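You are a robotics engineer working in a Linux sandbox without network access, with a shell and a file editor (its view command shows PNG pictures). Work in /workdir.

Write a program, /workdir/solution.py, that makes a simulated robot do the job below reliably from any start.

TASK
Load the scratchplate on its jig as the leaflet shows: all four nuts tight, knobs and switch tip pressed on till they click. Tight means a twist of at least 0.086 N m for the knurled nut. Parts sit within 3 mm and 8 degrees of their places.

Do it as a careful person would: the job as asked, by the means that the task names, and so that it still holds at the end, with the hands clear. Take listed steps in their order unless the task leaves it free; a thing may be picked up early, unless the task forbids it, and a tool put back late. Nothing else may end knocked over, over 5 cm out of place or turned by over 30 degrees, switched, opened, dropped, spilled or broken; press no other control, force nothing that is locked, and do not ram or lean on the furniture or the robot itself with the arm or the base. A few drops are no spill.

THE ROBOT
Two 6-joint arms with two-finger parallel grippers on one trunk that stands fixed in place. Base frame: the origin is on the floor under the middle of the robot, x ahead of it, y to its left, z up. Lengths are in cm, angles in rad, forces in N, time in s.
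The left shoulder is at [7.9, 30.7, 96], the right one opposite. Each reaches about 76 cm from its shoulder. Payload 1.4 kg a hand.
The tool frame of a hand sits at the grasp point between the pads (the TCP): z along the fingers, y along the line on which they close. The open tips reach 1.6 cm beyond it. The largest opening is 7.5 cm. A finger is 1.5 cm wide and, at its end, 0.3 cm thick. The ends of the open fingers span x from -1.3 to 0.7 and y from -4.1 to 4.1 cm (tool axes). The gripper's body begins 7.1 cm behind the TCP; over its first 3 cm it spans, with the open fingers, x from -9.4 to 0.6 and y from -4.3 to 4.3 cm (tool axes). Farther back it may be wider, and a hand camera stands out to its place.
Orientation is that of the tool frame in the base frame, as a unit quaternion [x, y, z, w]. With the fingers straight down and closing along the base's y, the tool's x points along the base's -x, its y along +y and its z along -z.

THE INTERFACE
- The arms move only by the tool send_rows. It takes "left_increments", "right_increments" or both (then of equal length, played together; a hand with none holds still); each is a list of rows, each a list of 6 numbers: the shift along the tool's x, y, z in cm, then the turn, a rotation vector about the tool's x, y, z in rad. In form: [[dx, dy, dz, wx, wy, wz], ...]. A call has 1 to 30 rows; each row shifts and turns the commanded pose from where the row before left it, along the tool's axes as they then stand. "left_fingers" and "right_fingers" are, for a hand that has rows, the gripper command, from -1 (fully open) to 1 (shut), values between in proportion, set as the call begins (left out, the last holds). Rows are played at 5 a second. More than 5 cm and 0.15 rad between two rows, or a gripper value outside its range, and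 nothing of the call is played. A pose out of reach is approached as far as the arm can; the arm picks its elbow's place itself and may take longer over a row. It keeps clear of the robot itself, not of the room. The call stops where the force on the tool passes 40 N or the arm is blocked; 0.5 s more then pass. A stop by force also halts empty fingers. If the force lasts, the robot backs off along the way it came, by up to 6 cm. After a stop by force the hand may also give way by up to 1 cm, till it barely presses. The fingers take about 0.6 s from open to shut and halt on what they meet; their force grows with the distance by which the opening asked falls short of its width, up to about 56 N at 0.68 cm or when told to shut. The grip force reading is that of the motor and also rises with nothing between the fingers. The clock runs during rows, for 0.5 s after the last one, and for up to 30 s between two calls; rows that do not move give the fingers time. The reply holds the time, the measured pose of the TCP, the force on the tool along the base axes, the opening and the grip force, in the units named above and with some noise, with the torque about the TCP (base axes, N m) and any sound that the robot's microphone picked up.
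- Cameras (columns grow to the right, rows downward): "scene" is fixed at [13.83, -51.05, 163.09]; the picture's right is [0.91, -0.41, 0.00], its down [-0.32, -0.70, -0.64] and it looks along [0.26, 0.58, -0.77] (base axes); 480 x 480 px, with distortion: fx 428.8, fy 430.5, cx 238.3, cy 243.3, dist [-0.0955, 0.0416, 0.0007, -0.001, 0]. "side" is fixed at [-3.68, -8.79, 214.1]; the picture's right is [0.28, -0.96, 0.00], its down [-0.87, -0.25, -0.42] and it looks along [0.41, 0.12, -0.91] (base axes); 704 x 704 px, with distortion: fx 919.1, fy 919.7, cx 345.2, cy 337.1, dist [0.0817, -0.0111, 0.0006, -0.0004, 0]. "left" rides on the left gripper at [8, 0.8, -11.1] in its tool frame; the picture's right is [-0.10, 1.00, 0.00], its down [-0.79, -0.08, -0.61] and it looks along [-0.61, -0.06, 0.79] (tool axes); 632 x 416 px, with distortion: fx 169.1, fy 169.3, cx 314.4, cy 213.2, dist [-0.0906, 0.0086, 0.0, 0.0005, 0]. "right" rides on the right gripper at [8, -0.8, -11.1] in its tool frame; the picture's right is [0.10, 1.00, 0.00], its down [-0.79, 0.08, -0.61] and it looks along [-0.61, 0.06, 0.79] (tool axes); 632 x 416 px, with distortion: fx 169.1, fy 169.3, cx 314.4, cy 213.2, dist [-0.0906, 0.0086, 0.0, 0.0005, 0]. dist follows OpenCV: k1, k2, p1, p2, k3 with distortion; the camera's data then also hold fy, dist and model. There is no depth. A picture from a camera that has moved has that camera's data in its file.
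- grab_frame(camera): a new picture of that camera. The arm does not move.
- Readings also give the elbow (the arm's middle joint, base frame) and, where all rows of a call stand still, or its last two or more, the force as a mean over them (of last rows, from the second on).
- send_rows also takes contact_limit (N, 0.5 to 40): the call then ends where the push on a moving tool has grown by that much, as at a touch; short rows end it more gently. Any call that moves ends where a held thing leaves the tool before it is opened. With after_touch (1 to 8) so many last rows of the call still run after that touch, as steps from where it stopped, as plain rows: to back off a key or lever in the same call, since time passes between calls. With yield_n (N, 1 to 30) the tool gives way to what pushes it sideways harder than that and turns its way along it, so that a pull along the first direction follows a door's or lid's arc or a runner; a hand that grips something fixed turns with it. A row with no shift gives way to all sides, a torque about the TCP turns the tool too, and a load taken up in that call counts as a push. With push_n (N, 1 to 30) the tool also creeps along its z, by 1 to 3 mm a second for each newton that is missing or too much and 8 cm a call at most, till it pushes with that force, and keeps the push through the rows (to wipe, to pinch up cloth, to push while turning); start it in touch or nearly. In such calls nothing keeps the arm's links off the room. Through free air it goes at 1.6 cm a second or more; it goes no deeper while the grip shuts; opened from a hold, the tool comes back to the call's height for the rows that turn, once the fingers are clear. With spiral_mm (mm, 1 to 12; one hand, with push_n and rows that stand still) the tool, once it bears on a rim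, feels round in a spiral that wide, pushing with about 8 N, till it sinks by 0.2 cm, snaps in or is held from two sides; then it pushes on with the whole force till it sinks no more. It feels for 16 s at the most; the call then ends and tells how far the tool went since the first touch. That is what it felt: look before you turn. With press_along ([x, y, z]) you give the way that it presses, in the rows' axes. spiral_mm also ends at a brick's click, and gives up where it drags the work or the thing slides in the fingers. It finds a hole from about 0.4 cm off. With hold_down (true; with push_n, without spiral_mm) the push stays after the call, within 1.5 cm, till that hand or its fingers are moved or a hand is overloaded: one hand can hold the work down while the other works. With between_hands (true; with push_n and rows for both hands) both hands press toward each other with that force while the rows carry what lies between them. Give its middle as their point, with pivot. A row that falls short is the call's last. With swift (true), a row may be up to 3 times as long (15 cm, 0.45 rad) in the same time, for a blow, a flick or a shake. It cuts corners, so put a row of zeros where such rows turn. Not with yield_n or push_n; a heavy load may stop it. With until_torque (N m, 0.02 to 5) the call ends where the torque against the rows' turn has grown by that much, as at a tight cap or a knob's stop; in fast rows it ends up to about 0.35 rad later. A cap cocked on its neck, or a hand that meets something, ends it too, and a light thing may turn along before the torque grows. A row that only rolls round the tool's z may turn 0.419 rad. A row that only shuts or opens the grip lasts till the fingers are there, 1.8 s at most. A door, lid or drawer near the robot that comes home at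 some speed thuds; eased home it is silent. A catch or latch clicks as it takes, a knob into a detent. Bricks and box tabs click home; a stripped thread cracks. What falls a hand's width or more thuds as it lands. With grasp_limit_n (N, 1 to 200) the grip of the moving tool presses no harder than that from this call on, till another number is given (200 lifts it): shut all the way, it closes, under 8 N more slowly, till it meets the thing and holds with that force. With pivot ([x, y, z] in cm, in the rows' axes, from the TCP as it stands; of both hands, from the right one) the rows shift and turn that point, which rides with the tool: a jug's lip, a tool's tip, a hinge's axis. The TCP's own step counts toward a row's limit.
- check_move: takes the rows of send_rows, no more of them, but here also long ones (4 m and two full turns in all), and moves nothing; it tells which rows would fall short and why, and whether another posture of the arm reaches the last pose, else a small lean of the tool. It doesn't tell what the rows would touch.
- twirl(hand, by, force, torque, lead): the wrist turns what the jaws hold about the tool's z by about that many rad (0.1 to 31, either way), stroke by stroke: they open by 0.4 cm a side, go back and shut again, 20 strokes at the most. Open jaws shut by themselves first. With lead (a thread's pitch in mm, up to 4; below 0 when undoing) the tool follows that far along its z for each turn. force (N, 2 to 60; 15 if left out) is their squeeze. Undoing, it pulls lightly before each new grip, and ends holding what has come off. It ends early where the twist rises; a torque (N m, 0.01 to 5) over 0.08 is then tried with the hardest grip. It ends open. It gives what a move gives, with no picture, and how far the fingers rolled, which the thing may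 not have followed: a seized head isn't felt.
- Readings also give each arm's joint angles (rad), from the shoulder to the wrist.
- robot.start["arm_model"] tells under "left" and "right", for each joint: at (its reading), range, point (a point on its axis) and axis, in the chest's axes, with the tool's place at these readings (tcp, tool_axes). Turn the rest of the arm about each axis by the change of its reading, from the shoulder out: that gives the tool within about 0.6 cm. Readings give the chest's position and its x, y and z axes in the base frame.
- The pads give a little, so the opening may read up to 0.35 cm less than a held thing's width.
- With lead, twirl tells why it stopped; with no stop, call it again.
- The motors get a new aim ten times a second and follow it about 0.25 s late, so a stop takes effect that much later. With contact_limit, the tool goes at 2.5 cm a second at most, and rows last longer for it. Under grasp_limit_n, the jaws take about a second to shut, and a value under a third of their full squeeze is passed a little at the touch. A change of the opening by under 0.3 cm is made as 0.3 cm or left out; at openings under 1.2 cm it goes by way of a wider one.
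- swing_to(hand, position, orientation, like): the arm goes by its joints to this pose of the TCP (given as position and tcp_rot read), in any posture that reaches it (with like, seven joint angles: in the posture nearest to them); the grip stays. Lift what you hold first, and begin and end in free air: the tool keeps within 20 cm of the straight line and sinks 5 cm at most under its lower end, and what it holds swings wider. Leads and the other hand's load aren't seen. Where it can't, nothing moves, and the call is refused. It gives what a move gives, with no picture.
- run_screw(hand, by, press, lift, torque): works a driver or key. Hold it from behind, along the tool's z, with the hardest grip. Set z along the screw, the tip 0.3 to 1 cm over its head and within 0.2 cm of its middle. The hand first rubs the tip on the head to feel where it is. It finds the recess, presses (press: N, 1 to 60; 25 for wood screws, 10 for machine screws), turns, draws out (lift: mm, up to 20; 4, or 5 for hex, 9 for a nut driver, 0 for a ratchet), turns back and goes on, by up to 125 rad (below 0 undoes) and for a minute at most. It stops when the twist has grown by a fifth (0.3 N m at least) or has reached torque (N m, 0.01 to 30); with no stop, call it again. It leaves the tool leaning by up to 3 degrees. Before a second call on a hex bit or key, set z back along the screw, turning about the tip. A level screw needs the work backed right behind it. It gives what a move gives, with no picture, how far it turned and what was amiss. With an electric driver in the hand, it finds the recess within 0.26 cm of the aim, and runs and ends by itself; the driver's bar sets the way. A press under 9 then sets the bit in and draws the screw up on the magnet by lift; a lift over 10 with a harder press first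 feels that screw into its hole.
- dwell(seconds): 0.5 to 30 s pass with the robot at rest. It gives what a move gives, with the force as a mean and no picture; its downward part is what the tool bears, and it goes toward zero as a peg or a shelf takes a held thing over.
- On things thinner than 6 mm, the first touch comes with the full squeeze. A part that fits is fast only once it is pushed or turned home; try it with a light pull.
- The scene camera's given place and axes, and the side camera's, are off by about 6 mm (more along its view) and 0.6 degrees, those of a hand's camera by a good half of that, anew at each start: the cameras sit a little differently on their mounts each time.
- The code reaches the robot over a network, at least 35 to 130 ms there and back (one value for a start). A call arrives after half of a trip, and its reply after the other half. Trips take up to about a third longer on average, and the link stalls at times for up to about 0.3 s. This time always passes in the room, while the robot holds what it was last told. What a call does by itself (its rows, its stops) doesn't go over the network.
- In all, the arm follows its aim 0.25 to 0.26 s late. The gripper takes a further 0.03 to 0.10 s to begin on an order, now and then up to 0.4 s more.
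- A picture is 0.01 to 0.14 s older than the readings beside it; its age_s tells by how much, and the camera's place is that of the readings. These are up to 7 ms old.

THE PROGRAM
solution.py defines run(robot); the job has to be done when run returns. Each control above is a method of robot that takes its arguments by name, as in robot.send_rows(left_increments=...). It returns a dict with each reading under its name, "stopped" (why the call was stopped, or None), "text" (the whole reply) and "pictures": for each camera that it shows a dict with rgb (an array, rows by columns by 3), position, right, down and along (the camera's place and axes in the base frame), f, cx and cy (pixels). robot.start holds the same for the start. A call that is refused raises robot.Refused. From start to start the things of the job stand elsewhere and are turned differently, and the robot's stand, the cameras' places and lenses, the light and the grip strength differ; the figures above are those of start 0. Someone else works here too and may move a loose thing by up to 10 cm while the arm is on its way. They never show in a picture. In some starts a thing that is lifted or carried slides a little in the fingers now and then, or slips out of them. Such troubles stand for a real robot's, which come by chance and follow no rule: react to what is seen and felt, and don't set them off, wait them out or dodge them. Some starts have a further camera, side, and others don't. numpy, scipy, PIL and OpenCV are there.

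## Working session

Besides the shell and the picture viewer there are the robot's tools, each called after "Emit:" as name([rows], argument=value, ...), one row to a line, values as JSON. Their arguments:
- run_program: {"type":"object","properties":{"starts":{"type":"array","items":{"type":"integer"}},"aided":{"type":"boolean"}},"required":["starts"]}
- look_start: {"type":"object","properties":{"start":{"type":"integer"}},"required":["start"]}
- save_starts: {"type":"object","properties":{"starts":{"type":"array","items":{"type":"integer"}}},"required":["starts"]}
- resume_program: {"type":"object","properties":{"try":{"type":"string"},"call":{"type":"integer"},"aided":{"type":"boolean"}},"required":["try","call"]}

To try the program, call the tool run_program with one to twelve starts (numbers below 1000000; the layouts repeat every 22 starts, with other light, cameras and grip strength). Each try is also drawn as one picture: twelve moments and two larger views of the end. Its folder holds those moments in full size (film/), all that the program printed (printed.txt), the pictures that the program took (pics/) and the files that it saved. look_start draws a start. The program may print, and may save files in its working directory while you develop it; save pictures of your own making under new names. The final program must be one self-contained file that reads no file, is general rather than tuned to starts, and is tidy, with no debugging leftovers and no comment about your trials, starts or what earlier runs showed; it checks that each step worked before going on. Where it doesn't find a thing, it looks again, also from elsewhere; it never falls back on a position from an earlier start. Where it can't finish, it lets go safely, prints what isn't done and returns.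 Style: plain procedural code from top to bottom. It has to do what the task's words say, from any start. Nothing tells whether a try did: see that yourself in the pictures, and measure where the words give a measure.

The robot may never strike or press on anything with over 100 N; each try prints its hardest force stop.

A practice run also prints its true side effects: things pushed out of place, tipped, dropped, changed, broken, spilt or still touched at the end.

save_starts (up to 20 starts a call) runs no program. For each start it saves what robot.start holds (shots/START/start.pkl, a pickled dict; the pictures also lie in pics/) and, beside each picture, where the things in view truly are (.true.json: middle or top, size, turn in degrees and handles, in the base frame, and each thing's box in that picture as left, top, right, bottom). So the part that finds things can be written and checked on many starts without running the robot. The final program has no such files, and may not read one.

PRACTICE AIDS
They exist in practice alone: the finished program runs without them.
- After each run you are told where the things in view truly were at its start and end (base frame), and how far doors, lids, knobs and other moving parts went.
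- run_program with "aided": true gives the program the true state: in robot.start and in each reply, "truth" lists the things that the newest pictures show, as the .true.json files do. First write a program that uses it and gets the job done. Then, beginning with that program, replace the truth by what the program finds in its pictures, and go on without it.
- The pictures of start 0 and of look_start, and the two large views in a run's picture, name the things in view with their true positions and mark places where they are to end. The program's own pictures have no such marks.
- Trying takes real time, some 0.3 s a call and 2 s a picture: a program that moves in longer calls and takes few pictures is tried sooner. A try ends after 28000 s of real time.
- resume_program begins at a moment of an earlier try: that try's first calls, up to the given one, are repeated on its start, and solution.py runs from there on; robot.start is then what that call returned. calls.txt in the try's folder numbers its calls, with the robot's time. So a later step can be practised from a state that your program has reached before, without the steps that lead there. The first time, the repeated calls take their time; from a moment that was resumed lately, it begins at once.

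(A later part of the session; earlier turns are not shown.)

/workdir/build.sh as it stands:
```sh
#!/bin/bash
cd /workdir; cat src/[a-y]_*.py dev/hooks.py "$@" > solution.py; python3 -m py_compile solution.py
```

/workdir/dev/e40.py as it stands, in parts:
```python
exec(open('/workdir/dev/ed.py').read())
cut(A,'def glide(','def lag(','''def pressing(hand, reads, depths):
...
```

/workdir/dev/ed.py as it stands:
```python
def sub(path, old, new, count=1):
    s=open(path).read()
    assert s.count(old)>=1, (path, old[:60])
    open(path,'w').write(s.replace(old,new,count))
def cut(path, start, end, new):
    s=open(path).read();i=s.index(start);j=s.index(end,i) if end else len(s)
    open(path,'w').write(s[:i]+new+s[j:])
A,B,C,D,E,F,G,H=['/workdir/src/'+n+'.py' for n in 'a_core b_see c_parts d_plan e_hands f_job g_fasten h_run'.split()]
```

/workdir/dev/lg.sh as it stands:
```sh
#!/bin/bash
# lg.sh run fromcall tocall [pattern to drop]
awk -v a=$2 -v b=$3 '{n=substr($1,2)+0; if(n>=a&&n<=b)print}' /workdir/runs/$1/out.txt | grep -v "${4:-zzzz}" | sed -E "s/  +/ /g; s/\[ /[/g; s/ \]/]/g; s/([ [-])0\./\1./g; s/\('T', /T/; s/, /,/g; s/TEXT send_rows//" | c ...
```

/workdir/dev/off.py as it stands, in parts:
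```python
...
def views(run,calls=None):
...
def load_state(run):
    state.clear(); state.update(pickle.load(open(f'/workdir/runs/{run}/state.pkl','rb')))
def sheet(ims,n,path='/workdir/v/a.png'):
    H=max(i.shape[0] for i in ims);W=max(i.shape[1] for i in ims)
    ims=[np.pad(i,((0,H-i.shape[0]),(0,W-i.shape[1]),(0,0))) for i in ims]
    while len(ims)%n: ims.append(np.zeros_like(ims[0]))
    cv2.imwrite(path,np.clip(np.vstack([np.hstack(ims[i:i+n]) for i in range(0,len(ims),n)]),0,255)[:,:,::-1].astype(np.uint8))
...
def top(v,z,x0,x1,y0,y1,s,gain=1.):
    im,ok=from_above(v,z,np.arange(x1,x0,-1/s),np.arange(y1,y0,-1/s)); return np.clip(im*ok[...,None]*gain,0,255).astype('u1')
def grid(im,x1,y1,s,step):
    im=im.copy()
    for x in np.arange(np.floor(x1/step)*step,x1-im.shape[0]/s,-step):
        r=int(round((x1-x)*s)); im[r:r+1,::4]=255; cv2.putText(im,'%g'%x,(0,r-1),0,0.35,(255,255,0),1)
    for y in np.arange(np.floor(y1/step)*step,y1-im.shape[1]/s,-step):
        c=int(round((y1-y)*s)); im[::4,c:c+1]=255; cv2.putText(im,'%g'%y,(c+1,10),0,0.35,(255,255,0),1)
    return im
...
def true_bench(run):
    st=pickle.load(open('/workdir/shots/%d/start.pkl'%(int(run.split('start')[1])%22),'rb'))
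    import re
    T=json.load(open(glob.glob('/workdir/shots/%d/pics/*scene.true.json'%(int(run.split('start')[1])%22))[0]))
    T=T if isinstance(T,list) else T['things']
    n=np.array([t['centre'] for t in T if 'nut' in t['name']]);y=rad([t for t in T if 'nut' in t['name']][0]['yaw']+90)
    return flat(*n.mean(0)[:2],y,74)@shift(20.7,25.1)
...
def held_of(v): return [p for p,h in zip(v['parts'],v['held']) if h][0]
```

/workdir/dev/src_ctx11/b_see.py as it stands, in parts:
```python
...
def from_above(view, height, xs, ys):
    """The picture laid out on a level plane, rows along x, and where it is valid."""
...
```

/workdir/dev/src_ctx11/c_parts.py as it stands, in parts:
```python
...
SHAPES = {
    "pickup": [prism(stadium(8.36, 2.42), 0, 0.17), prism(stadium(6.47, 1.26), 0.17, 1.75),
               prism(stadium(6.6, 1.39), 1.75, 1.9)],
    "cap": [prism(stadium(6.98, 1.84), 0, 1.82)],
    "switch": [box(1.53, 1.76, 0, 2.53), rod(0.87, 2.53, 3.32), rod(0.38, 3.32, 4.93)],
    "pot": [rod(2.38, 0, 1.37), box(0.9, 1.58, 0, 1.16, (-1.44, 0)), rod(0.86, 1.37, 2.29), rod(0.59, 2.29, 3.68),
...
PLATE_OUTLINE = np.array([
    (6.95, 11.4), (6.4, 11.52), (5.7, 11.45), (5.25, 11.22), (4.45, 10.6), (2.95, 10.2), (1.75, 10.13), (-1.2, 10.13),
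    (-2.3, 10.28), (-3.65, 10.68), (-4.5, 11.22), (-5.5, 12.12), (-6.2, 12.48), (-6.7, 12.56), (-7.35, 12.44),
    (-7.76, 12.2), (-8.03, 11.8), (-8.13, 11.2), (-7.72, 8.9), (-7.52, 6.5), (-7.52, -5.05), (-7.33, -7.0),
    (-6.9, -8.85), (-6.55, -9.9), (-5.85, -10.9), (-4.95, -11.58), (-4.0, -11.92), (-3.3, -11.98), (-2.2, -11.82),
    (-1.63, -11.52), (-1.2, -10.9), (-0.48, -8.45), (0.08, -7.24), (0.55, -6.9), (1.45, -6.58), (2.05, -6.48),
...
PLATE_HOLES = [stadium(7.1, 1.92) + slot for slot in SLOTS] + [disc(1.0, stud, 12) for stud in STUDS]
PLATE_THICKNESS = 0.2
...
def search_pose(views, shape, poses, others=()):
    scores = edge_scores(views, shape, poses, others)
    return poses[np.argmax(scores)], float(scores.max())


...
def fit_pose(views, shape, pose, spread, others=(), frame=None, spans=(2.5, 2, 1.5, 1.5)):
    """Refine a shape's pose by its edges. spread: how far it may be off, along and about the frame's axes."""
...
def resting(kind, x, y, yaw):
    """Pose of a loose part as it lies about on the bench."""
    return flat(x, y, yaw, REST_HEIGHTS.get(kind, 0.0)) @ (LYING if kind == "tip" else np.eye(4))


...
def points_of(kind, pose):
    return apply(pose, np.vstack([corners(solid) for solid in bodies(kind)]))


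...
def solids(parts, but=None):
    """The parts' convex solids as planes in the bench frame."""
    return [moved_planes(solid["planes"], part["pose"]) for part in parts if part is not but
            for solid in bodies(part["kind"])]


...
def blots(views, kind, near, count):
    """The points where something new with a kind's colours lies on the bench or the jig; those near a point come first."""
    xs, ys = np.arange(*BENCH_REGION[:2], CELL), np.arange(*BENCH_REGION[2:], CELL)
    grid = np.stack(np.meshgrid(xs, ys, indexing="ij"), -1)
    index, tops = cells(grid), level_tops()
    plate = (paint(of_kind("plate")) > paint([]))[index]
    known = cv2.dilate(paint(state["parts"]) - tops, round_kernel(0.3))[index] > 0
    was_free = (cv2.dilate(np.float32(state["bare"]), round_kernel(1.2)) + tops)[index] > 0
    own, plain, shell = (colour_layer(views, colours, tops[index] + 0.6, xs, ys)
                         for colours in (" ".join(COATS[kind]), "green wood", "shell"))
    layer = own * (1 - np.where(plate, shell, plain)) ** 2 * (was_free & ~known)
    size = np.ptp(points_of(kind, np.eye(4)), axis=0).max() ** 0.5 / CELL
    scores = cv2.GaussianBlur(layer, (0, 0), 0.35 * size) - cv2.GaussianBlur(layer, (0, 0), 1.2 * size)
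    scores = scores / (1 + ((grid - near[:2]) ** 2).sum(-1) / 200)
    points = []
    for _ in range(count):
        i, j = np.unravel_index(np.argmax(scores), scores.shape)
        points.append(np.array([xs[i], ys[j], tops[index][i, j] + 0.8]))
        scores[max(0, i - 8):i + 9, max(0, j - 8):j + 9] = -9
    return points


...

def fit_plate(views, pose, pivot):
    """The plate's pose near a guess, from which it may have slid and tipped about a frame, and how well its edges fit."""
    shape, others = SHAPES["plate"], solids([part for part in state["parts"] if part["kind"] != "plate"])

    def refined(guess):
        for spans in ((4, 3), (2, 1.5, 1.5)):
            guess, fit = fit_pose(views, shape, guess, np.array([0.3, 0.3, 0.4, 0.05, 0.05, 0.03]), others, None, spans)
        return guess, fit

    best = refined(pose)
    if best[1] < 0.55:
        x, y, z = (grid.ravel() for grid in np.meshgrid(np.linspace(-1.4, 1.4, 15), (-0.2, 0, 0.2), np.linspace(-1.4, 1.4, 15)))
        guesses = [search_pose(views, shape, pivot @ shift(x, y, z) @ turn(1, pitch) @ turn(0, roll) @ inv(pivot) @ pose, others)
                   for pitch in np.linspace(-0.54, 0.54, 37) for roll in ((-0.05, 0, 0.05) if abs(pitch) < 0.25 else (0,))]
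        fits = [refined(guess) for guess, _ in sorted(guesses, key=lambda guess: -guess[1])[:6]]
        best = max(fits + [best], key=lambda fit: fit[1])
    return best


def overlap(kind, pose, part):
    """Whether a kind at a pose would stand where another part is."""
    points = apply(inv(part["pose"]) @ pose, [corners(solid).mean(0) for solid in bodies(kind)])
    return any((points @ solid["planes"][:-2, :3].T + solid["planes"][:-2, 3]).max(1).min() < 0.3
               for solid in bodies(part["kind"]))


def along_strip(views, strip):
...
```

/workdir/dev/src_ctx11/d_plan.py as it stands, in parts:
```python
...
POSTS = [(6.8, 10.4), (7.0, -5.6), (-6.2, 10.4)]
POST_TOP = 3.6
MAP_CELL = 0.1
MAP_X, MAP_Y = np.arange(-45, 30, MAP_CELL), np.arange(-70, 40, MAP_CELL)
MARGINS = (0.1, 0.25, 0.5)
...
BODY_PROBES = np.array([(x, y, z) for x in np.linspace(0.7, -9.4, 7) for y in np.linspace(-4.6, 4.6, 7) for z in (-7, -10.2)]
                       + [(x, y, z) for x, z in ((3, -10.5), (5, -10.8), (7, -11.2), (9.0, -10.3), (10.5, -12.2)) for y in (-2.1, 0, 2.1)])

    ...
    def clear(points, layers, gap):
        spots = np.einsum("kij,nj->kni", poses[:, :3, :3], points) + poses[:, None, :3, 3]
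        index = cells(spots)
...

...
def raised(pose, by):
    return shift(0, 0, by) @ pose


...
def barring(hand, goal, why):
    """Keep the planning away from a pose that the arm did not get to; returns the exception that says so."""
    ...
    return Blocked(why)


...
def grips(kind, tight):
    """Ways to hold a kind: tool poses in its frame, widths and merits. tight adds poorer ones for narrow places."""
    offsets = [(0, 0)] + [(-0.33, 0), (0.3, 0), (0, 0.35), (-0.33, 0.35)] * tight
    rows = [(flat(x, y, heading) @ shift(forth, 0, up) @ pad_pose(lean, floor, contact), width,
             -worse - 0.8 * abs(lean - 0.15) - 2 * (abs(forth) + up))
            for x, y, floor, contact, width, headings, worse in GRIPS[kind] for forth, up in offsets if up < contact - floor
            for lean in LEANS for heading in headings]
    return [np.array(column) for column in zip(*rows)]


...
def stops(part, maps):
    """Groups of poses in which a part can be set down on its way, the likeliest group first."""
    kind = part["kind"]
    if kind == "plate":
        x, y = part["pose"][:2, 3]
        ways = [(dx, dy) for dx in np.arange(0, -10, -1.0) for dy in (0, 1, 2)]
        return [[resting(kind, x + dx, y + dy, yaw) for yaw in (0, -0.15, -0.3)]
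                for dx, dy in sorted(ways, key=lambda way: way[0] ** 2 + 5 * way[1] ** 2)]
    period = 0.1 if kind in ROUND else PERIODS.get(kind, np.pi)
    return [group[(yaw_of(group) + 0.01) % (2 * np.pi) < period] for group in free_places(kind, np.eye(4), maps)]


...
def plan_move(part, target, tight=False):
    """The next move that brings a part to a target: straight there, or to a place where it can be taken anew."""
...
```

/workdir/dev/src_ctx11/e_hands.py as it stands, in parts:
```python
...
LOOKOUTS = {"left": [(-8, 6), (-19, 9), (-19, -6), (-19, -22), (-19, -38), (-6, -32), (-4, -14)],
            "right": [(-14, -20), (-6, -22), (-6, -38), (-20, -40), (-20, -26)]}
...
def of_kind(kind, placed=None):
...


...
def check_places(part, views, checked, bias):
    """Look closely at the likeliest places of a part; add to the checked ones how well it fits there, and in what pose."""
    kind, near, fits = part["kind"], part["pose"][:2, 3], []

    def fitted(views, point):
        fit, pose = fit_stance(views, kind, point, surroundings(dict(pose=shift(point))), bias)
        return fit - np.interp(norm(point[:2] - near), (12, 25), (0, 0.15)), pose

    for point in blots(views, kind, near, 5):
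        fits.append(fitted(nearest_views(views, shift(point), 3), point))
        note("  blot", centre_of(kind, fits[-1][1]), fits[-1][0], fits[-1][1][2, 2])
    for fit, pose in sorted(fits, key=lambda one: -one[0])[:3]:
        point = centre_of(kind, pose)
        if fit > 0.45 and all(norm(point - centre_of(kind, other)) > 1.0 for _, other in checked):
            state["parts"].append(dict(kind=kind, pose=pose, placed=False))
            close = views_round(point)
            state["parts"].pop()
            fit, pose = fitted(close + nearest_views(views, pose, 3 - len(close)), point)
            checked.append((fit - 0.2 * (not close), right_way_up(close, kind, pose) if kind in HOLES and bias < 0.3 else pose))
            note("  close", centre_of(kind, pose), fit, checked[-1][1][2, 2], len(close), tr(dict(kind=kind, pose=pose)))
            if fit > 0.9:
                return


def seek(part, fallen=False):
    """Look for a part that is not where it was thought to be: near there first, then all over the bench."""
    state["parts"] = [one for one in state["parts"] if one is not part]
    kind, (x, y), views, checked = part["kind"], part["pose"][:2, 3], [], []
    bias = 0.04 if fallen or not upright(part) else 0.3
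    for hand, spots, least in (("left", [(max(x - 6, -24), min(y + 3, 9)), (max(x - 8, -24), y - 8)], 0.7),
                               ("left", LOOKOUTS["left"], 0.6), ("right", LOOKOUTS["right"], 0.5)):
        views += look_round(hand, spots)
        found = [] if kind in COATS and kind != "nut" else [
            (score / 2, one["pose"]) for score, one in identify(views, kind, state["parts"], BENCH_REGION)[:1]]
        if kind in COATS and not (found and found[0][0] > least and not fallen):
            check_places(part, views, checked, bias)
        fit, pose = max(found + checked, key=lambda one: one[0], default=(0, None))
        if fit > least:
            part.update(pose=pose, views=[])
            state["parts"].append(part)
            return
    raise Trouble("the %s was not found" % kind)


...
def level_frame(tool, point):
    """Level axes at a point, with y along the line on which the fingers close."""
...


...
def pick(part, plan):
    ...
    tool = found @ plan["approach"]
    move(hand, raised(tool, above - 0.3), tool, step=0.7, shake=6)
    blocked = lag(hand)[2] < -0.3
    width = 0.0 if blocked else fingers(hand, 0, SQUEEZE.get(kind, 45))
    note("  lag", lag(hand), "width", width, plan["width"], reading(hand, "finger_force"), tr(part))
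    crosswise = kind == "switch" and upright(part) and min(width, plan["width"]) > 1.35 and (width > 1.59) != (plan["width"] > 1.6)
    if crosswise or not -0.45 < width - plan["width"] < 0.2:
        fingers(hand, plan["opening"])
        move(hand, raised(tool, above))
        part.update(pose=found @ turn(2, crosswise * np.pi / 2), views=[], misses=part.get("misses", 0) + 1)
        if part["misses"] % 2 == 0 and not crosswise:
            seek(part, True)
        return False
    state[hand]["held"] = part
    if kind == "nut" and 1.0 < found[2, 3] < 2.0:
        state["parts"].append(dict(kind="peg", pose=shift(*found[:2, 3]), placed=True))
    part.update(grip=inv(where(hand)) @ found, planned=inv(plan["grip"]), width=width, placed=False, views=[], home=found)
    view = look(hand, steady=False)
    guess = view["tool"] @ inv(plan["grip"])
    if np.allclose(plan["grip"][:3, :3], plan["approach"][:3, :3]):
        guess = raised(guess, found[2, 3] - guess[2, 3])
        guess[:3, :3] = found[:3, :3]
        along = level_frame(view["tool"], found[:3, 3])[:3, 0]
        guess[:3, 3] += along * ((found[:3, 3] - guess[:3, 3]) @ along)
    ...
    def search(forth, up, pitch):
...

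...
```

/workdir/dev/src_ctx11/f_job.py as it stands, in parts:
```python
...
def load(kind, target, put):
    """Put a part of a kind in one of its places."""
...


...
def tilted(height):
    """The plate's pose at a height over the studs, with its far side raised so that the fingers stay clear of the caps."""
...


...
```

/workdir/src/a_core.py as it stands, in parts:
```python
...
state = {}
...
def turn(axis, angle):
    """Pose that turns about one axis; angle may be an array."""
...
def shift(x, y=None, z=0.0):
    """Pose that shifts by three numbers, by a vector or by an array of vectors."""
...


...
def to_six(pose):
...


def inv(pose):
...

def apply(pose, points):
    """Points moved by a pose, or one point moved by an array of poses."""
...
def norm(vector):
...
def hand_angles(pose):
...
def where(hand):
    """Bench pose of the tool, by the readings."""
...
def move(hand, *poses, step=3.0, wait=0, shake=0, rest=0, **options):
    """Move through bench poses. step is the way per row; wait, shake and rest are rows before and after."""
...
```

```bash
cd /workdir && cat > dev/e41.py <<'E'
exec(open('/workdir/dev/ed.py').read())
cut(D,'''        x, y = part["pose"][:2, 3]
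        ways = ''','''    period = 0.1 if kind''','''        return [[resting(kind, STAND[0] + dx, STAND[1] + dy, yaw) for dy in (0, 1.3) for yaw in (0, -0.15, -0.3)]
                for dx in (-3.0, -4.0)]
''')
sub(D,'''POST_TOP = 3.6
''','''POST_TOP = 3.6
STAND = (0.0, -31.8)  # the middle of the two rails on which the plate can be set down
''')
sub(D,'''             -worse - 0.8 * abs(lean - 0.15) - 2 * (abs(forth) + up))''','''             -worse - 0.8 * abs(lean - 0.15) - 2 * (abs(forth) + up) - 5 * max(0, lean - 0.75) * (kind == "plate"))''')
cut(C,'def fit_plate(','def overlap(','''def fit_plate(views, pose, pivot):
    """The plate's pose near a guess, from which it may have slid and tipped about a frame, and how well its edges fit."""
    shape, others = SHAPES["plate"], solids([part for part in state["parts"] if part["kind"] != "plate"])

    def edge_on(guess):  # all its edges then fall on one line, which fits any straight edge in the picture
        return abs(apply(inv(guess), views[0]["pose"][:3, 3])[2] - PLATE_THICKNESS / 2) < 0.6

    def refined(guess):
        for spans in ((4, 3), (2, 1.5, 1.5)):
            guess, fit = fit_pose(views, shape, guess, np.array([0.3, 0.3, 0.4, 0.05, 0.05, 0.03]), others, None, spans)
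        return (pose, 0.0) if edge_on(guess) else (guess, fit)

    best = refined(pose)
    if best[1] < 0.52:
        x, y, z = (grid.ravel() for grid in np.meshgrid(np.linspace(-1.4, 1.4, 15), (-0.2, 0, 0.2), np.linspace(-1.4, 1.4, 15)))
        groups = [pivot @ shift(x, y, z) @ turn(1, pitch) @ turn(0, roll) @ inv(pivot) @ pose
                  for pitch in np.linspace(-0.54, 0.54, 37) for roll in (np.linspace(-0.16, 0.16, 9) if abs(pitch) < 0.25 else (0,))]
        groups = [group[abs(apply(inv(group), views[0]["pose"][:3, 3])[:, 2]) > 0.8] for group in groups]
        guesses = [search_pose(views, shape, group, others) for group in groups if len(group)]
        found = max((refined(guess) for guess, _ in sorted(guesses, key=lambda guess: -guess[1])[:6]), key=lambda fit: fit[1])
        if found[1] > best[1] + 0.08:
            return found
    return best


''')
E
python3 dev/e41.py; cat > dev/w35.py <<'E'
exec(open('dev/off.py').read())
import re
seen=set()
for f in sorted(glob.glob('runs/030_*/out.txt'))+sorted(glob.glob('runs/02[34]_*/out.txt')):
    n=int(f.split('start')[1].split('/')[0])%22
    m=re.search(r'\[(\d+) \d+s\] CK switch',open(f).read())
    if not m or n in seen: continue
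    seen.add(n);state.clear();state.update(pickle.load(open(f[:-7]+'ck%s.pkl'%m[1],'rb')))
    part=of_kind('plate')[0];target=tilted(4.1);s=''
    for k in range(3):
        p=plan_move(part,target)
        s+=' | %s %s %.1f lean %.2f y%.1f'%(p.get('hand'),p['final'],p['merit'],hand_angles(p['grip'])[1],p['grip'][1,3])
        if p['final']: break
        part['pose']=p['target'];s+=str(to_six(p['target'])[[0,1,5]])
    print('%2d'%n,s)
E
python3 dev/w35.py
cat > dev/w39.py <<'E'
exec(open('dev/off.py').read())
import time
for run in sys.argv[1:]:
    load_state(run);B=true_bench(run);grip=None;s=''
    for v in views(run):
        if not any(v['held']) or held_of(v)['kind']!='plate': grip=None;continue
        state['parts']=v['parts'];p=held_of(v)
        if grip is None: grip='first';continue
        if isinstance(grip,str): grip=p['grip']
        t0=time.time()
        pose,fit=fit_plate([v],v['tool']@grip,level_frame(v['tool'],apply(v['tool'],(0,0,1))))
        grip=inv(v['tool'])@pose
        t=[t for t in v['truth'] if 'plate' in t['name']]
        if t:
            t=t[0];c=apply(inv(B),t['centre']);mine=apply(pose,(0,0.25,0.1))
            s+=' [%d %d dx%.1f dz%.1f t%d/%d%s]'%(v['call'],100*fit,mine[0]-c[0],points_of('plate',pose)[:,2].min()-(t['foot_top_z'][0]-74),round(np.degrees(np.arccos(pose[2,2]))),t['tilt'],' %.0fs'%(time.time()-t0) if time.time()-t0>1 else '')
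    print(run,s[:700])
E
python3 dev/w39.py 030_start72 030_start90 030_start95 030_start99 030_start67 024_start70 023_start48 024_start76 030_start100
```

```text
12  | left True -2.0 lean 0.95 y4.8
14  | left True -0.7 lean 0.70 y4.8
15  | left True -1.4 lean 0.85 y4.8
 5  | left True -1.6 lean 0.85 y4.8
 1  | right False -2.5 lean 0.70 y-0.8[ -4.  -30.5  -0.3] | left True -1.4 lean 0.85 y4.8
 6  | left True -2.3 lean 0.95 y4.8
 8  | left True -0.4 lean 0.60 y-0.8
10  | left True -0.5 lean 0.70 y-0.8
 2  | right False -2.6 lean 0.75 y-0.8[ -4.   -30.5   -0.15] | left True -1.5 lean 0.85 y4.8
 7  | left True -0.8 lean 0.70 y4.8
11  | right False -3.1 lean 0.85 y-0.8[ -4.  -30.5  -0.3] | left True -1.7 lean 0.90 y4.8
 0  | left True -0.5 lean 0.75 y-0.8
 4  | right False -2.4 lean 0.75 y-0.8[ -3.   -30.5   -0.15] | left True -1.3 lean 0.80 y4.8
20  | left True -1.1 lean 0.80 y4.8
13  | right False -2.6 lean 0.80 y-0.8[ -3.  -30.5  -0.3] | left True -1.4 lean 0.80 y4.8
18  | left True -0.4 lean 0.60 y-0.8
21  | left True -1.4 lean 0.85 y4.8
030_start72  [318 49 dx0.1 dz0.0 t7/6 4s] [321 53 dx0.1 dz0.1 t12/11] [324 58 dx0.1 dz0.1 t11/11] [327 58 dx0.1 dz0.1 t12/11] [329 51 dx0.1 dz-0.0 t12/11 4s] [332 44 dx0.3 dz-0.2 t12/11 4s] [334 43 dx0.3 dz-0.2 t13/12 4s] [336 40 dx0.4 dz-0.2 t13/12 4s] [338 46 dx0.2 dz-0.2 t14/13 4s] [340 45 dx0.0 dz-0.2 t15/13 4s] [342 47 dx-0.1 dz-0.2 t15/14 4s] [344 48 dx-0.2 dz-0.3 t15/14 4s] [346 42 dx-0.3 dz-0.3 t15/14 4s] [348 43 dx-0.3 dz-0.3 t15/14 4s] [350 42 dx-0.3 dz-0.3 t16/14 4s] [352 42 dx-0.3 dz-0.2 t16/14 4s] [354 58 dx0.2 dz0.0 t17/16 4s] [356 64 dx-0.0 dz-0.0 t19/19 4s] [358 73 dx-0.0 dz-0.1 t38/38 4s]
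030_start90  [357 74 dx-0.1 dz0.1 t1/1] [373 51 dx0.1 dz0.1 t9/8 4s] [376 49 dx0.1 dz0.1 t4/4 5s] [405 38 dx0.8 dz-0.1 t5/9 5s] [407 41 dx-0.2 dz-0.0 t13/12 5s] [422 52 dx-0.1 dz0.1 t6/6] [425 53 dx0.0 dz0.1 t6/6] [427 49 dx-0.0 dz0.2 t6/6 4s] [430 47 dx0.0 dz0.1 t6/6 4s] [432 42 dx0.0 dz0.1 t7/6 4s]
030_start95  [247 57 dx0.0 dz0.1 t6/6] [250 57 dx-0.1 dz0.1 t6/6] [252 52 dx-0.2 dz0.1 t6/6] [255 57 dx-0.1 dz0.1 t17/17] [257 30 dx-0.1 dz-0.2 t18/16 4s] [259 38 dx-0.1 dz-0.2 t15/14 4s] [262 41 dx-0.1 dz-0.1 t15/14 5s] [264 38 dx0.1 dz0.1 t17/15 4s] [267 40 dx0.0 dz-0.1 t15/13 4s] [269 40 dx0.0 dz-0.1 t15/13 5s] [271 44 dx0.2 dz0.1 t16/14 5s] [274 39 dx0.1 dz-0.1 t14/12 5s] [276 41 dx0.0 dz-0.1 t14/12 5s] [278 24 dx0.7 dz-0.1 t15/13 4s] [284 27 dx0.4 dz-0.4 t5/3 5s] [301 42 dx1.3 dz-0.1 t8/6 4s] [304 39 dx1.2 dz-0.0 t12/10 4s] [306 39 dx1.1 dz0.1 t14/12 4s] [308 40 dx1.1 dz0.1 t12/10 4s] [310 43 dx0.9 dz0.1 t14/12 4s] [313 41 dx0.9 dz-0.0 t12/10 4s] [315 45 dx0.7 dz0.0 t13/12 4s] [318 42 dx0.5 dz-0.0 
030_start99  [273 72 dx-0.1 dz0.1 t0/0] [287 62 dx-0.1 dz0.1 t6/6] [290 64 dx-0.1 dz0.1 t6/6] [292 62 dx-0.0 dz0.2 t6/6] [294 61 dx-0.0 dz0.1 t6/6] [296 45 dx0.1 dz-0.3 t6/5 4s] [298 45 dx0.1 dz-0.1 t15/14 4s] [300 42 dx0.2 dz-0.2 t14/13 4s] [302 46 dx0.2 dz-0.1 t15/13 4s] [304 44 dx0.1 dz-0.2 t15/14 4s] [306 43 dx0.3 dz-0.1 t15/14 4s] [308 44 dx0.2 dz-0.2 t15/14 4s] [310 44 dx0.1 dz-0.2 t16/14 4s] [312 42 dx0.1 dz-0.1 t16/14 4s] [314 44 dx0.1 dz-0.2 t16/14 4s] [316 45 dx0.1 dz-0.2 t16/15 4s] [318 54 dx-0.1 dz0.0 t18/18 4s] [320 60 dx-0.1 dz-0.0 t20/20] [322 64 dx-0.1 dz-0.1 t21/21] [324 64 dx-0.0 dz-0.1 t22/22] [326 64 dx-0.0 dz-0.1 t22/22] [328 62 dx-0.0 dz-0.0 t22/22] [330 64 dx-0.0 dz-0.0 t22/22] [3
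030_start67  [397 57 dx0.2 dz0.0 t1/0] [414 46 dx0.0 dz0.2 t7/6 4s] [417 48 dx0.1 dz0.1 t16/15 4s] [419 46 dx-0.0 dz-0.0 t16/15 4s] [422 48 dx0.0 dz0.0 t16/16 4s] [425 47 dx0.0 dz0.0 t16/15 4s] [428 46 dx0.1 dz0.1 t16/15 4s] [431 46 dx0.2 dz0.1 t16/16 4s] [433 51 dx-0.0 dz0.1 t16/16 4s] [436 45 dx0.0 dz0.1 t17/17 4s] [438 41 dx0.7 dz-0.1 t18/13 4s] [440 58 dx-0.1 dz-0.1 t2/2 4s]
024_start70  [310 32 dx-0.1 dz0.1 t7/6 4s] [312 40 dx-0.1 dz0.0 t12/12 4s] [315 42 dx0.1 dz0.1 t13/12 5s] [317 41 dx0.1 dz0.0 t14/13 4s] [320 40 dx0.2 dz-0.0 t13/13 4s] [322 40 dx0.5 dz0.0 t14/13 4s] [325 41 dx0.3 dz-0.0 t13/13 4s] [328 40 dx0.0 dz0.1 t13/13 4s] [331 43 dx0.1 dz0.1 t13/13 4s] [333 41 dx-0.1 dz0.0 t13/13 4s] [336 40 dx-0.3 dz0.1 t13/13 4s] [339 42 dx-0.5 dz0.1 t13/13 4s] [341 39 dx-0.9 dz0.0 t13/13 4s] [344 27 dx0.6 dz-0.4 t7/13 4s] [349 34 dx0.8 dz-1.1 t4/7 5s] [368 38 dx-0.2 dz-0.1 t6/5 4s] [371 35 dx-0.4 dz-0.2 t14/13 4s] [374 32 dx-0.4 dz-0.2 t14/13 4s] [377 34 dx-0.5 dz-0.3 t14/13 4s] [380 33 dx-0.4 dz-0.2 t14/13 4s] [383 33 dx-0.5 dz-0.2 t14/13 4s] [385 37 dx-0.9 dz-0.2 t14/13 4s] 
023_start48  [496 53 dx0.0 dz0.0 t7/6] [499 59 dx0.0 dz0.1 t14/13] [502 57 dx0.1 dz0.1 t14/14] [504 60 dx0.0 dz0.1 t14/14] [507 63 dx-0.0 dz0.1 t14/14] [509 64 dx0.0 dz0.1 t14/14] [512 61 dx-0.0 dz0.1 t14/14] [514 60 dx-0.0 dz0.0 t14/14] [516 63 dx-0.0 dz0.2 t14/14] [519 62 dx-0.1 dz0.2 t15/15] [522 62 dx-0.1 dz0.2 t15/15] [525 63 dx-0.0 dz0.1 t15/15] [528 64 dx-0.1 dz0.3 t15/15] [531 66 dx0.1 dz0.2 t15/15] [535 65 dx-0.1 dz0.3 t9/9] [554 62 dx0.0 dz0.1 t6/6] [557 60 dx0.0 dz0.1 t7/6] [560 58 dx-0.0 dz0.0 t6/6] [562 58 dx0.1 dz0.1 t7/6] [565 64 dx0.1 dz0.2 t6/6] [567 67 dx0.1 dz0.0 t7/7]
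024_start76  [483 59 dx-0.0 dz0.0 t6/6] [486 57 dx-0.0 dz0.1 t6/6] [488 58 dx0.0 dz0.1 t6/6] [491 61 dx0.0 dz0.1 t6/6] [493 56 dx0.0 dz0.1 t6/6] [495 55 dx0.0 dz0.1 t7/7] [497 56 dx-0.0 dz0.1 t6/6] [499 54 dx-0.0 dz0.0 t8/7] [501 56 dx0.0 dz0.1 t7/7] [503 57 dx0.1 dz0.1 t8/8] [505 59 dx0.1 dz0.2 t7/7] [507 55 dx0.1 dz0.1 t7/7] [509 55 dx0.0 dz0.1 t7/7] [511 55 dx0.0 dz0.1 t7/7] [513 54 dx0.1 dz0.1 t7/7] [515 61 dx0.0 dz0.2 t7/7] [517 58 dx0.0 dz0.0 t7/7] [519 60 dx0.0 dz0.2 t7/6] [521 62 dx0.0 dz0.2 t7/7] [523 61 dx0.0 dz0.2 t6/6 4s] [525 56 dx0.0 dz0.1 t7/7] [527 58 dx0.0 dz0.1 t7/7] [529 58 dx-0.0 dz0.2 t7/7] [531 54 dx0.0 dz0.1 t7/7] [533 55 dx0.0 dz0.0 t7/7] [535 55 dx0.0 dz0.1 t7/7] [537 60 dx-0.0 
030_start100  [244 58 dx0.0 dz0.1 t6/6] [247 57 dx0.0 dz0.0 t7/6] [249 59 dx0.1 dz0.1 t7/6] [251 60 dx-0.0 dz0.1 t6/6] [254 64 dx0.0 dz0.1 t7/6] [256 71 dx-0.0 dz0.1 t6/6]
```

```bash
cd /workdir && python3 - <<'E'
exec(open('/workdir/dev/ed.py').read())
sub(D,'- 5 * max(0, lean - 0.75) * (kind == "plate"))','- 40 * max(0, lean - 0.72) ** 2 * (kind == "plate"))')
sub(D,'for dx in (-3.0, -4.0)]','for dx in (-3.3, -4.3)]')
sub(C,'if best[1] < 0.52:','if best[1] < 0.5:')
E
python3 dev/w35.py; cat > dev/w37.py <<'E'
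exec(open('dev/off.py').read())
m=np.zeros((300,300),np.uint8)
f=lambda o:np.round((o+15)*10).astype(np.int32)
cv2.fillPoly(m,[f(PLATE_OUTLINE)],1)
for h in PLATE_HOLES: cv2.fillPoly(m,[f(h)],0)
print('com',np.argwhere(m)[:,::-1].mean(0)/10-15)
best=[]
for run in [r.split('/')[1] for r in glob.glob('runs/030_*')]:
    for v in views(run):
        if any(q['kind']=='plate' and q['placed'] for q in v['parts']):
            ok=from_above(v,1.2,np.arange(-6,6.),np.array([-38.,-26.]))[1].mean()
            if ok>0.7: best.append((norm(v['pose'][:3,3]-[0,-36,0]),run,v))
best.sort(key=lambda b:b[0]);print([(round(b[0]),b[1]) for b in best[:6]])
sheet([grid(top(v,1.2,-10,10,-42,-22,20,1.2),10,-22,20,2) for _,_,v in best[:3]],3)
E
python3 dev/w37.py
```

```text
12  | left True -2.9 lean 0.90 y4.8
14  | left True -0.7 lean 0.70 y4.8
15  | left True -1.6 lean 0.85 y4.8
 5  | left True -1.7 lean 0.85 y4.8
 1  | right False -2.7 lean 0.70 y-0.8[ -4.3  -30.5   -0.15] | left True -1.5 lean 0.85 y4.8
 6  | right False -2.2 lean 0.70 y-0.8[ -3.3  -30.5   -0.15] | left True -1.1 lean 0.80 y4.8
 8  | left True -0.4 lean 0.60 y-0.8
10  | left True -0.5 lean 0.70 y-0.8
 2  | right False -2.7 lean 0.75 y-0.8[ -4.3  -30.5   -0.15] | left True -1.5 lean 0.85 y4.8
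 7  | left True -0.8 lean 0.70 y4.8
11  | right False -3.5 lean 0.85 y-0.8[ -4.3 -30.5  -0.3] | left True -2.0 lean 0.85 y4.8
 0  | left True -0.5 lean 0.75 y-0.8
 4  | right False -2.3 lean 0.75 y-0.8[ -3.3  -30.5   -0.15] | left True -1.1 lean 0.80 y4.8
20  | left True -1.1 lean 0.80 y4.8
13  | right False -2.4 lean 0.80 y-0.8[ -3.3 -30.5  -0.3] | left True -1.2 lean 0.80 y4.8
18  | left True -0.4 lean 0.60 y-0.8
21  | left True -1.5 lean 0.85 y4.8
com [-0.695  0.976]
[(19, '030_start67'), (19, '030_start76'), (20, '030_start76'), (21, '030_start103'), (23, '030_start90'), (23, '030_start90')]
```

View /workdir/v/a.png

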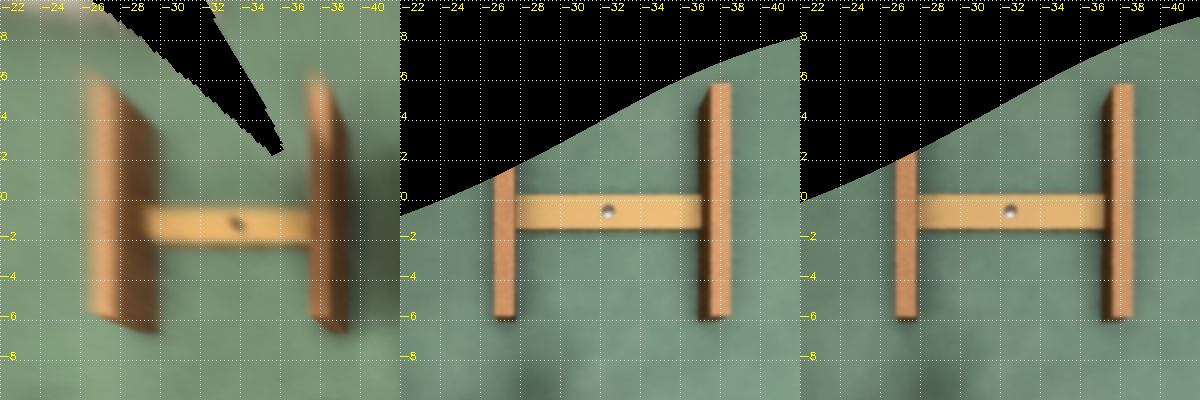

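```bash
cd /workdir && cat > dev/e42.py <<'E'
exec(open('/workdir/dev/ed.py').read())
sub(D,'''resting(kind, STAND[0] + dx, STAND[1] + dy, yaw) for dy in (0, 1.3) for yaw in (0, -0.15, -0.3)]
                for dx in (-3.3, -4.3)]''','''resting(kind, STAND[0] + dx, STAND[1] + dy, yaw) for dy in (0.8, 1.7) for yaw in (0, -0.15, -0.3)]
                for dx in (-2.6, -3.6)]''')
sub(D,'STAND = (0.0, -31.8)','STAND = (0.0, -32.6)')
# seek
sub(E,'''            checked.append((fit - 0.2 * (not close), right_way_up''','''            checked.append((fit * bool(close), right_way_up''')
sub(E,'''("left", LOOKOUTS["left"], 0.6), ("right", LOOKOUTS["right"], 0.5)):''','''("left", LOOKOUTS["left"], 0.55), ("right", LOOKOUTS["right"], 0.45)):''')
sub(C,'''    layer = own * (1 - np.where(plate, shell, plain)) ** 2 * (was_free & ~known)
''','''    layer = own * (1 - np.where(plate, shell, plain)) ** 2 * (was_free & ~known & (grid[..., 0] < 10))
''')
# blocked picks
sub(E,'''        move(hand, raised(tool, above))
        part.update(pose''','''        move(hand, raised(tool, above))
        if blocked and part.get("misses"):
            barring(hand, tool, "", 0.2)
        part.update(pose''')
E
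python3 dev/e42.py; python3 dev/w35.py | grep right;  W=200 dev/lg.sh 030_start103 640 760 "align\|  peck" | grep -A60 "plan tip" | head -40; grep -n "blot\|close\|DROP" runs/030_start97/out.txt | cut -c1-150 | head -40
```

```text
 1  | right False -3.0 lean 0.70 y-0.8[ -3.6 -30.9  -0.3] | left True -1.9 lean 0.85 y4.8
 6  | right False -2.6 lean 0.70 y-0.8[ -2.6  -30.9   -0.15] | left True -1.5 lean 0.80 y4.8
 2  | right False -3.1 lean 0.75 y-0.8[ -3.6 -30.9  -0.3] | left True -2.0 lean 0.85 y4.8
11  | right False -4.1 lean 0.85 y-0.8[ -3.6 -30.9  -0.3] | left True -2.6 lean 0.90 y4.8
 4  | right False -2.7 lean 0.75 y-0.8[ -2.6  -30.9   -0.15] | left True -1.5 lean 0.85 y4.8
13  | right False -2.8 lean 0.80 y-0.8[ -2.6  -30.9   -0.15] | left True -1.5 lean 0.85 y4.8
[641 1380s] plan tip left False -1.506
[642 1384s] pick tip left [.513 -.4 .]
[643 1384s] tip .087 [. -.026 -.035 .004 . -.]
[644 1387s] lag [.099 .128 -.976 -.002 -.016 -.003] width .0 .84 .0 None
[658 1406s] tip [0,2] .078 [-17.848 -4.975 .42] [.874 .486 .] [(-.01460423693060875,np.float64(1.0)),(0.14338968694210052,np.float64(-1.0))]
[658 1406s] plan tip left False -1.519
[659 1411s] pick tip left [.507 -.4 .]
[660 1411s] tip .089 [. -.013 -.016 .021 . -.]
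[661 1413s] lag [.061 .035 -.917 -.005 -.012 .002] width .0 .84 .1 None
[670 1432s] tip [0,2] .076 [-17.829 -4.935 .42] [.869 .495 .] [(0.0030627823434770107,np.float64(1.0)),(0.10596722364425659,np.float64(-1.0))]
[670 1432s] plan tip left False -1.501
[671 1438s] pick tip left [.518 -.4 -.]
[672 1438s] tip .08 [. .006 -.01 .026 -. -.]
[673 1441s] lag [.066 .021 -.938 -.002 -.012 .002] width .0 .84 .2 None
[687 1459s] tip [0,2] .086 [-17.845 -4.978 .42] [.876 .482 .] [(0.005887212697416544,np.float64(1.0)),(0.10118870437145233,np.float64(-1.0))]
[687 1459s] plan tip left False -1.523
[688 1464s] pick tip left [.503 -.4 .]
[689 1464s] tip .111 [. .046 .064 .043 . -.]
[690 1466s] lag [.083 .017 -.907 -.002 -.007 .002] width .0 .84 .0 None
[699 1485s] tip [0,2] .07 [-17.785 -4.95 .42] [.869 .496 .] [(0.009593780152499676,np.float64(1.0)),(0.18688295781612396,np.float64(-1.0))]
[699 1485s] plan tip left False -1.496
[700 1492s] pick tip left [.518 -.4 -.]
[701 1492s] tip .082 [. .017 .035 .008 . -.]
[702 1495s] lag [.128 .168 -.986 -.007 -.013 -.006] width .0 .84 .1 None
[716 1514s] tip [0,2] .101 [-17.812 -4.964 .42] [.873 .488 .] [(0.004588529001921415,np.float64(1.0)),(0.16338643431663513,np.float64(-1.0))]
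[716 1514s] plan tip left False -1.512
[717 1518s] pick tip left [.51 -.4 .]
[718 1518s] tip .113 [. -.045 -.008 -.019 . .]
[719 1521s] lag [.083 .148 -.933 -.006 -.014 -.011] width .0 .84 .0 None
[728 1536s] tip [0,2] .096 [-17.795 -4.946 .42] [.878 .478 .] [(-.02764590084552765,np.float64(1.0)),(0.21885430812835693,np.float64(-1.0))]
[728 1536s] plan tip left False -1.563
[729 1541s] pick tip left [.499 -.4 .]
[730 1541s] tip .09 [. .015 .005 .017 . -.]
[731 1544s] lag [.142 .075 -.997 -.002 -.014 .001] width .0 .84 .0 None
[745 1564s] tip [0,2] .139 [-17.799 -5.027 .42] [.872 .49 .] [(0.01105197612196207,np.float64(1.0)),(0.14632000029087067,np.float64(-1.0))]
[745 1564s] plan tip left False -1.51
[746 1569s] pick tip left [.512 -.4 .]
[747 1569s] tip .159 [. .023 .009 .041 . -.]
[748 1572s] lag [.091 -.054 -.96 .003 -.012 .004] width .0 .84 .1 None
[757 1590s] tip [0,2] .097 [-17.772 -4.975 .42] [.867 .498 .] [(-.004484046250581741,np.float64(1.0)),(0.13316167891025543,np.float64(-1.0))]
108:[217 402s] DROPPED pot [  0.075 -14.927   3.664] ('T', [-2.3, -15.6], 122.0, 91, [-0.5, 3.5])
109:[223 407s]   blot [ -0.294 -14.903   0.858] 0.384 -0.361
110:[223 407s]   blot [-2.931 -9.501  4.44 ] 0.398 1.0
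111:[223 407s]   blot [ -2.122 -15.295   1.119] 0.474 0.0
112:[223 407s]   blot [17.3   -5.612  1.84 ] 0.561 1.0
113:[223 407s]   blot [16.308 -2.524  0.608] 0.66 -0.518
114:[223 407s]   close [16.314 -2.521  0.601] 0.649 -0.517 0 ('T', [-5.2, 0.0], -92.0, 0, [2.1, 5.8])
115:[223 407s]   close [18.739 -7.285  0.858] 0.673 -0.361 0 ('T', [-2.2, -15.6], 122.0, 90, [-0.5, 3.4])
116:[229 436s]   close [ -2.223 -15.414   1.119] 0.574 0.0 2 ('T', [-2.2, -15.6], 122.0, 90, [-0.5, 3.4])
117:[250 461s]   blot [ -0.144 -15.468   0.858] 0.509 -0.361
118:[250 461s]   blot [-2.858 -9.381  4.44 ] 0.428 1.0
119:[250 461s]   blot [17.286 -3.703  1.84 ] 0.675 1.0
120:[250 461s]   blot [16.808 -8.454  1.119] 0.625 -0.0
121:[250 461s]   blot [17.245 -3.216  1.84 ] 0.873 1.0
122:[250 461s]   close [17.01  -2.153  0.858] 0.706 -0.361 0 ('T', [-5.2, 0.0], -92.0, 0, [2.1, 5.8])
123:[250 461s]   close [17.322 -3.6    1.84 ] 0.656 1.0 0 ('T', [-5.2, 0.0], -92.0, 0, [2.1, 5.8])
124:[250 461s]   close [17.962 -9.992  0.858] 0.808 -0.361 0 ('T', [-2.2, -15.6], 122.0, 90, [-0.5, 3.4])
126:[256 496s]   blot [17.026 -2.442  0.858] 0.782 -0.361
127:[256 496s]   blot [17.321 -3.929  1.84 ] 0.675 1.0
128:[256 496s]   blot [17.03  -2.207  0.858] 0.791 -0.361
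129:[256 496s]   blot [17.321 -5.553  1.84 ] 0.649 1.0
130:[256 496s]   blot [16.391 -1.308  0.858] 0.692 -0.361
131:[256 496s]   close [17.495 -2.22   0.677] 0.791 -0.295 0 ('T', [-5.2, 0.0], -92.0, 0, [2.1, 5.8])
132:[256 496s]   close [17.716 -2.671  0.858] 0.812 -0.361 0 ('T', [-5.2, 0.0], -92.0, 0, [2.1, 5.8])
133:[277 535s]   blot [17.12  -4.505  0.858] 0.789 -0.361
134:[277 535s]   blot [17.106 -2.124  1.84 ] 0.802 1.0
135:[277 535s]   blot [16.528 -6.069  0.858] 0.717 -0.361
136:[277 535s]   blot [17.111 -2.474  1.84 ] 0.752 1.0
137:[277 535s]   blot [ 17.465 -10.37    0.858] 0.74 -0.361
138:[277 535s]   close [18.055 -2.643  0.858] 0.816 -0.361 0 ('T', [-5.2, 0.0], -92.0, 0, [2.1, 5.8])
139:[277 535s]   close [17.362 -3.745  1.84 ] 0.82 1.0 0 ('T', [-5.2, 0.0], -92.0, 0, [2.1, 5.8])
140:[277 535s]   close [17.097 -2.105  1.84 ] 0.801 1.0 0 ('T', [-5.2, 0.0], -92.0, 0, [2.1, 5.8])
142:[283 571s]   blot [17.196 -2.483  1.84 ] 0.704 1.0
143:[283 571s]   blot [17.196 -2.483  1.84 ] 0.704 1.0
144:[283 571s]   blot [17.22  -5.101  1.376] 0.737 0.848
145:[283 571s]   blot [17.139 -0.429  1.84 ] 0.583 1.0
146:[283 571s]   blot [15.857  3.267  1.84 ] 0.647 1.0
147:[283 571s]   close [18.479 -6.021  1.84 ] 0.686 1.0 0 ('T', [-2.2, -15.6], 122.0, 90, [-0.5, 3.4])
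148:[283 571s]   close [17.202 -2.486  1.84 ] 0.704 1.0 0 ('T', [-5.2, 0.0], -92.0, 0, [2.1, 5.8])
149:[304 606s]   blot [17.289 -2.611  1.84 ] 0.719 1.0
```

```bash
cd /workdir && cat > dev/e43.py <<'E'
exec(open('/workdir/dev/ed.py').read())
sub(E,'''        if blocked and part.get("misses"):
            barring(hand, tool, "", 0.2)
''','')
sub(E,'''            seek(part, True)
        return False
    state[hand]["held"] = part''','''            seek(part, True)
        if blocked and part["misses"] > 1:
            raise barring(hand, tool, "the hand was held up on its way down")
        return False
    state[hand]["held"] = part''')
sub(D,'''                       + [(x, y, z) for x, z in ((3, -10.5)''','''                       + [(-9.6, y, z) for y in np.linspace(-4.6, 4.6, 9) for z in (-7.3, -8.0, -8.7, -9.4)]
                       + [(x, y, z) for x, z in ((3, -10.5)''')
E
python3 dev/e43.py; ./build.sh dev/empty.py; (time python3 dev/mock.py dev/empty.py 23 26 28 33 2>&1 | tail -8) 2>&1 & (python3 dev/mock.py dev/empty.py 24 27 35 43 2>&1 | tail -8); wait
```

```text
   pickup 59   pickup 85   pickup 112   cap 143   cap 178   cap 211   pot 237   pot 265   jack 295   switch 326   plate 415   nut 490   nut 564   nut 637   nut 707   tip 811   knob 843SEEK    knob 884The scratchplate is loaded.
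   calls 324 pics 140 robot 887s cpu 27s
== 28 [65. 23.]
   pickup 58   pickup 91   pickup 118   cap 149   cap 176   cap 202   pot 229   pot 257   jack 285   switch 314   plate 405   nut 476   nut 550   nut 623   nut 696   tip 794   knob 826   knob 858The scratchplate is loaded.
   calls 321 pics 144 robot 862s cpu 36s
== 33 [65. 23.]
   pickup 57   pickup 83   pickup 109   cap 139   cap 168   cap 196   pot 222   pot 251   jack 276   switch 303   plate 395   nut 469   nut 544   nut 619   nut 689   tip 760   knob 791   knob 822The scratchplate is loaded.
   calls 309 pics 139 robot 826s cpu 24s

real	2m6.157s
user	2m4.985s
sys	0m0.134s
   pickup 57   pickup 88   pickup 120   cap 146   cap 175   cap 203   pot 235   pot 287   jack 313   switch 340   plate 393   nut 467   nut 544   nut 620   nut 698   tip 843   knob 874   knob 906The scratchplate is loaded.
   calls 327 pics 144 robot 910s cpu 35s
== 35 [64. 22.]
   pickup 57   pickup 84   pickup 116   cap 145   cap 176   cap 231   pot 259   pot 327   jack 387   switch 414   plate 495   nut 567   nut 639   nut 713   nut 781   tip 892   knob 924   knob 955The scratchplate is loaded.
   calls 358 pics 153 robot 959s cpu 33s
== 43 [59. 23.]
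   pickup 57   pickup 82   pickup 110   cap 139   cap 168   cap 200   pot 275   pot 334   jack 361   switch 389   plate 441   nut 514   nut 590   nut 667   nut 745   tip 835   knob 867   knob 900The scratchplate is loaded.
   calls 332 pics 142 robot 904s cpu 34s
```

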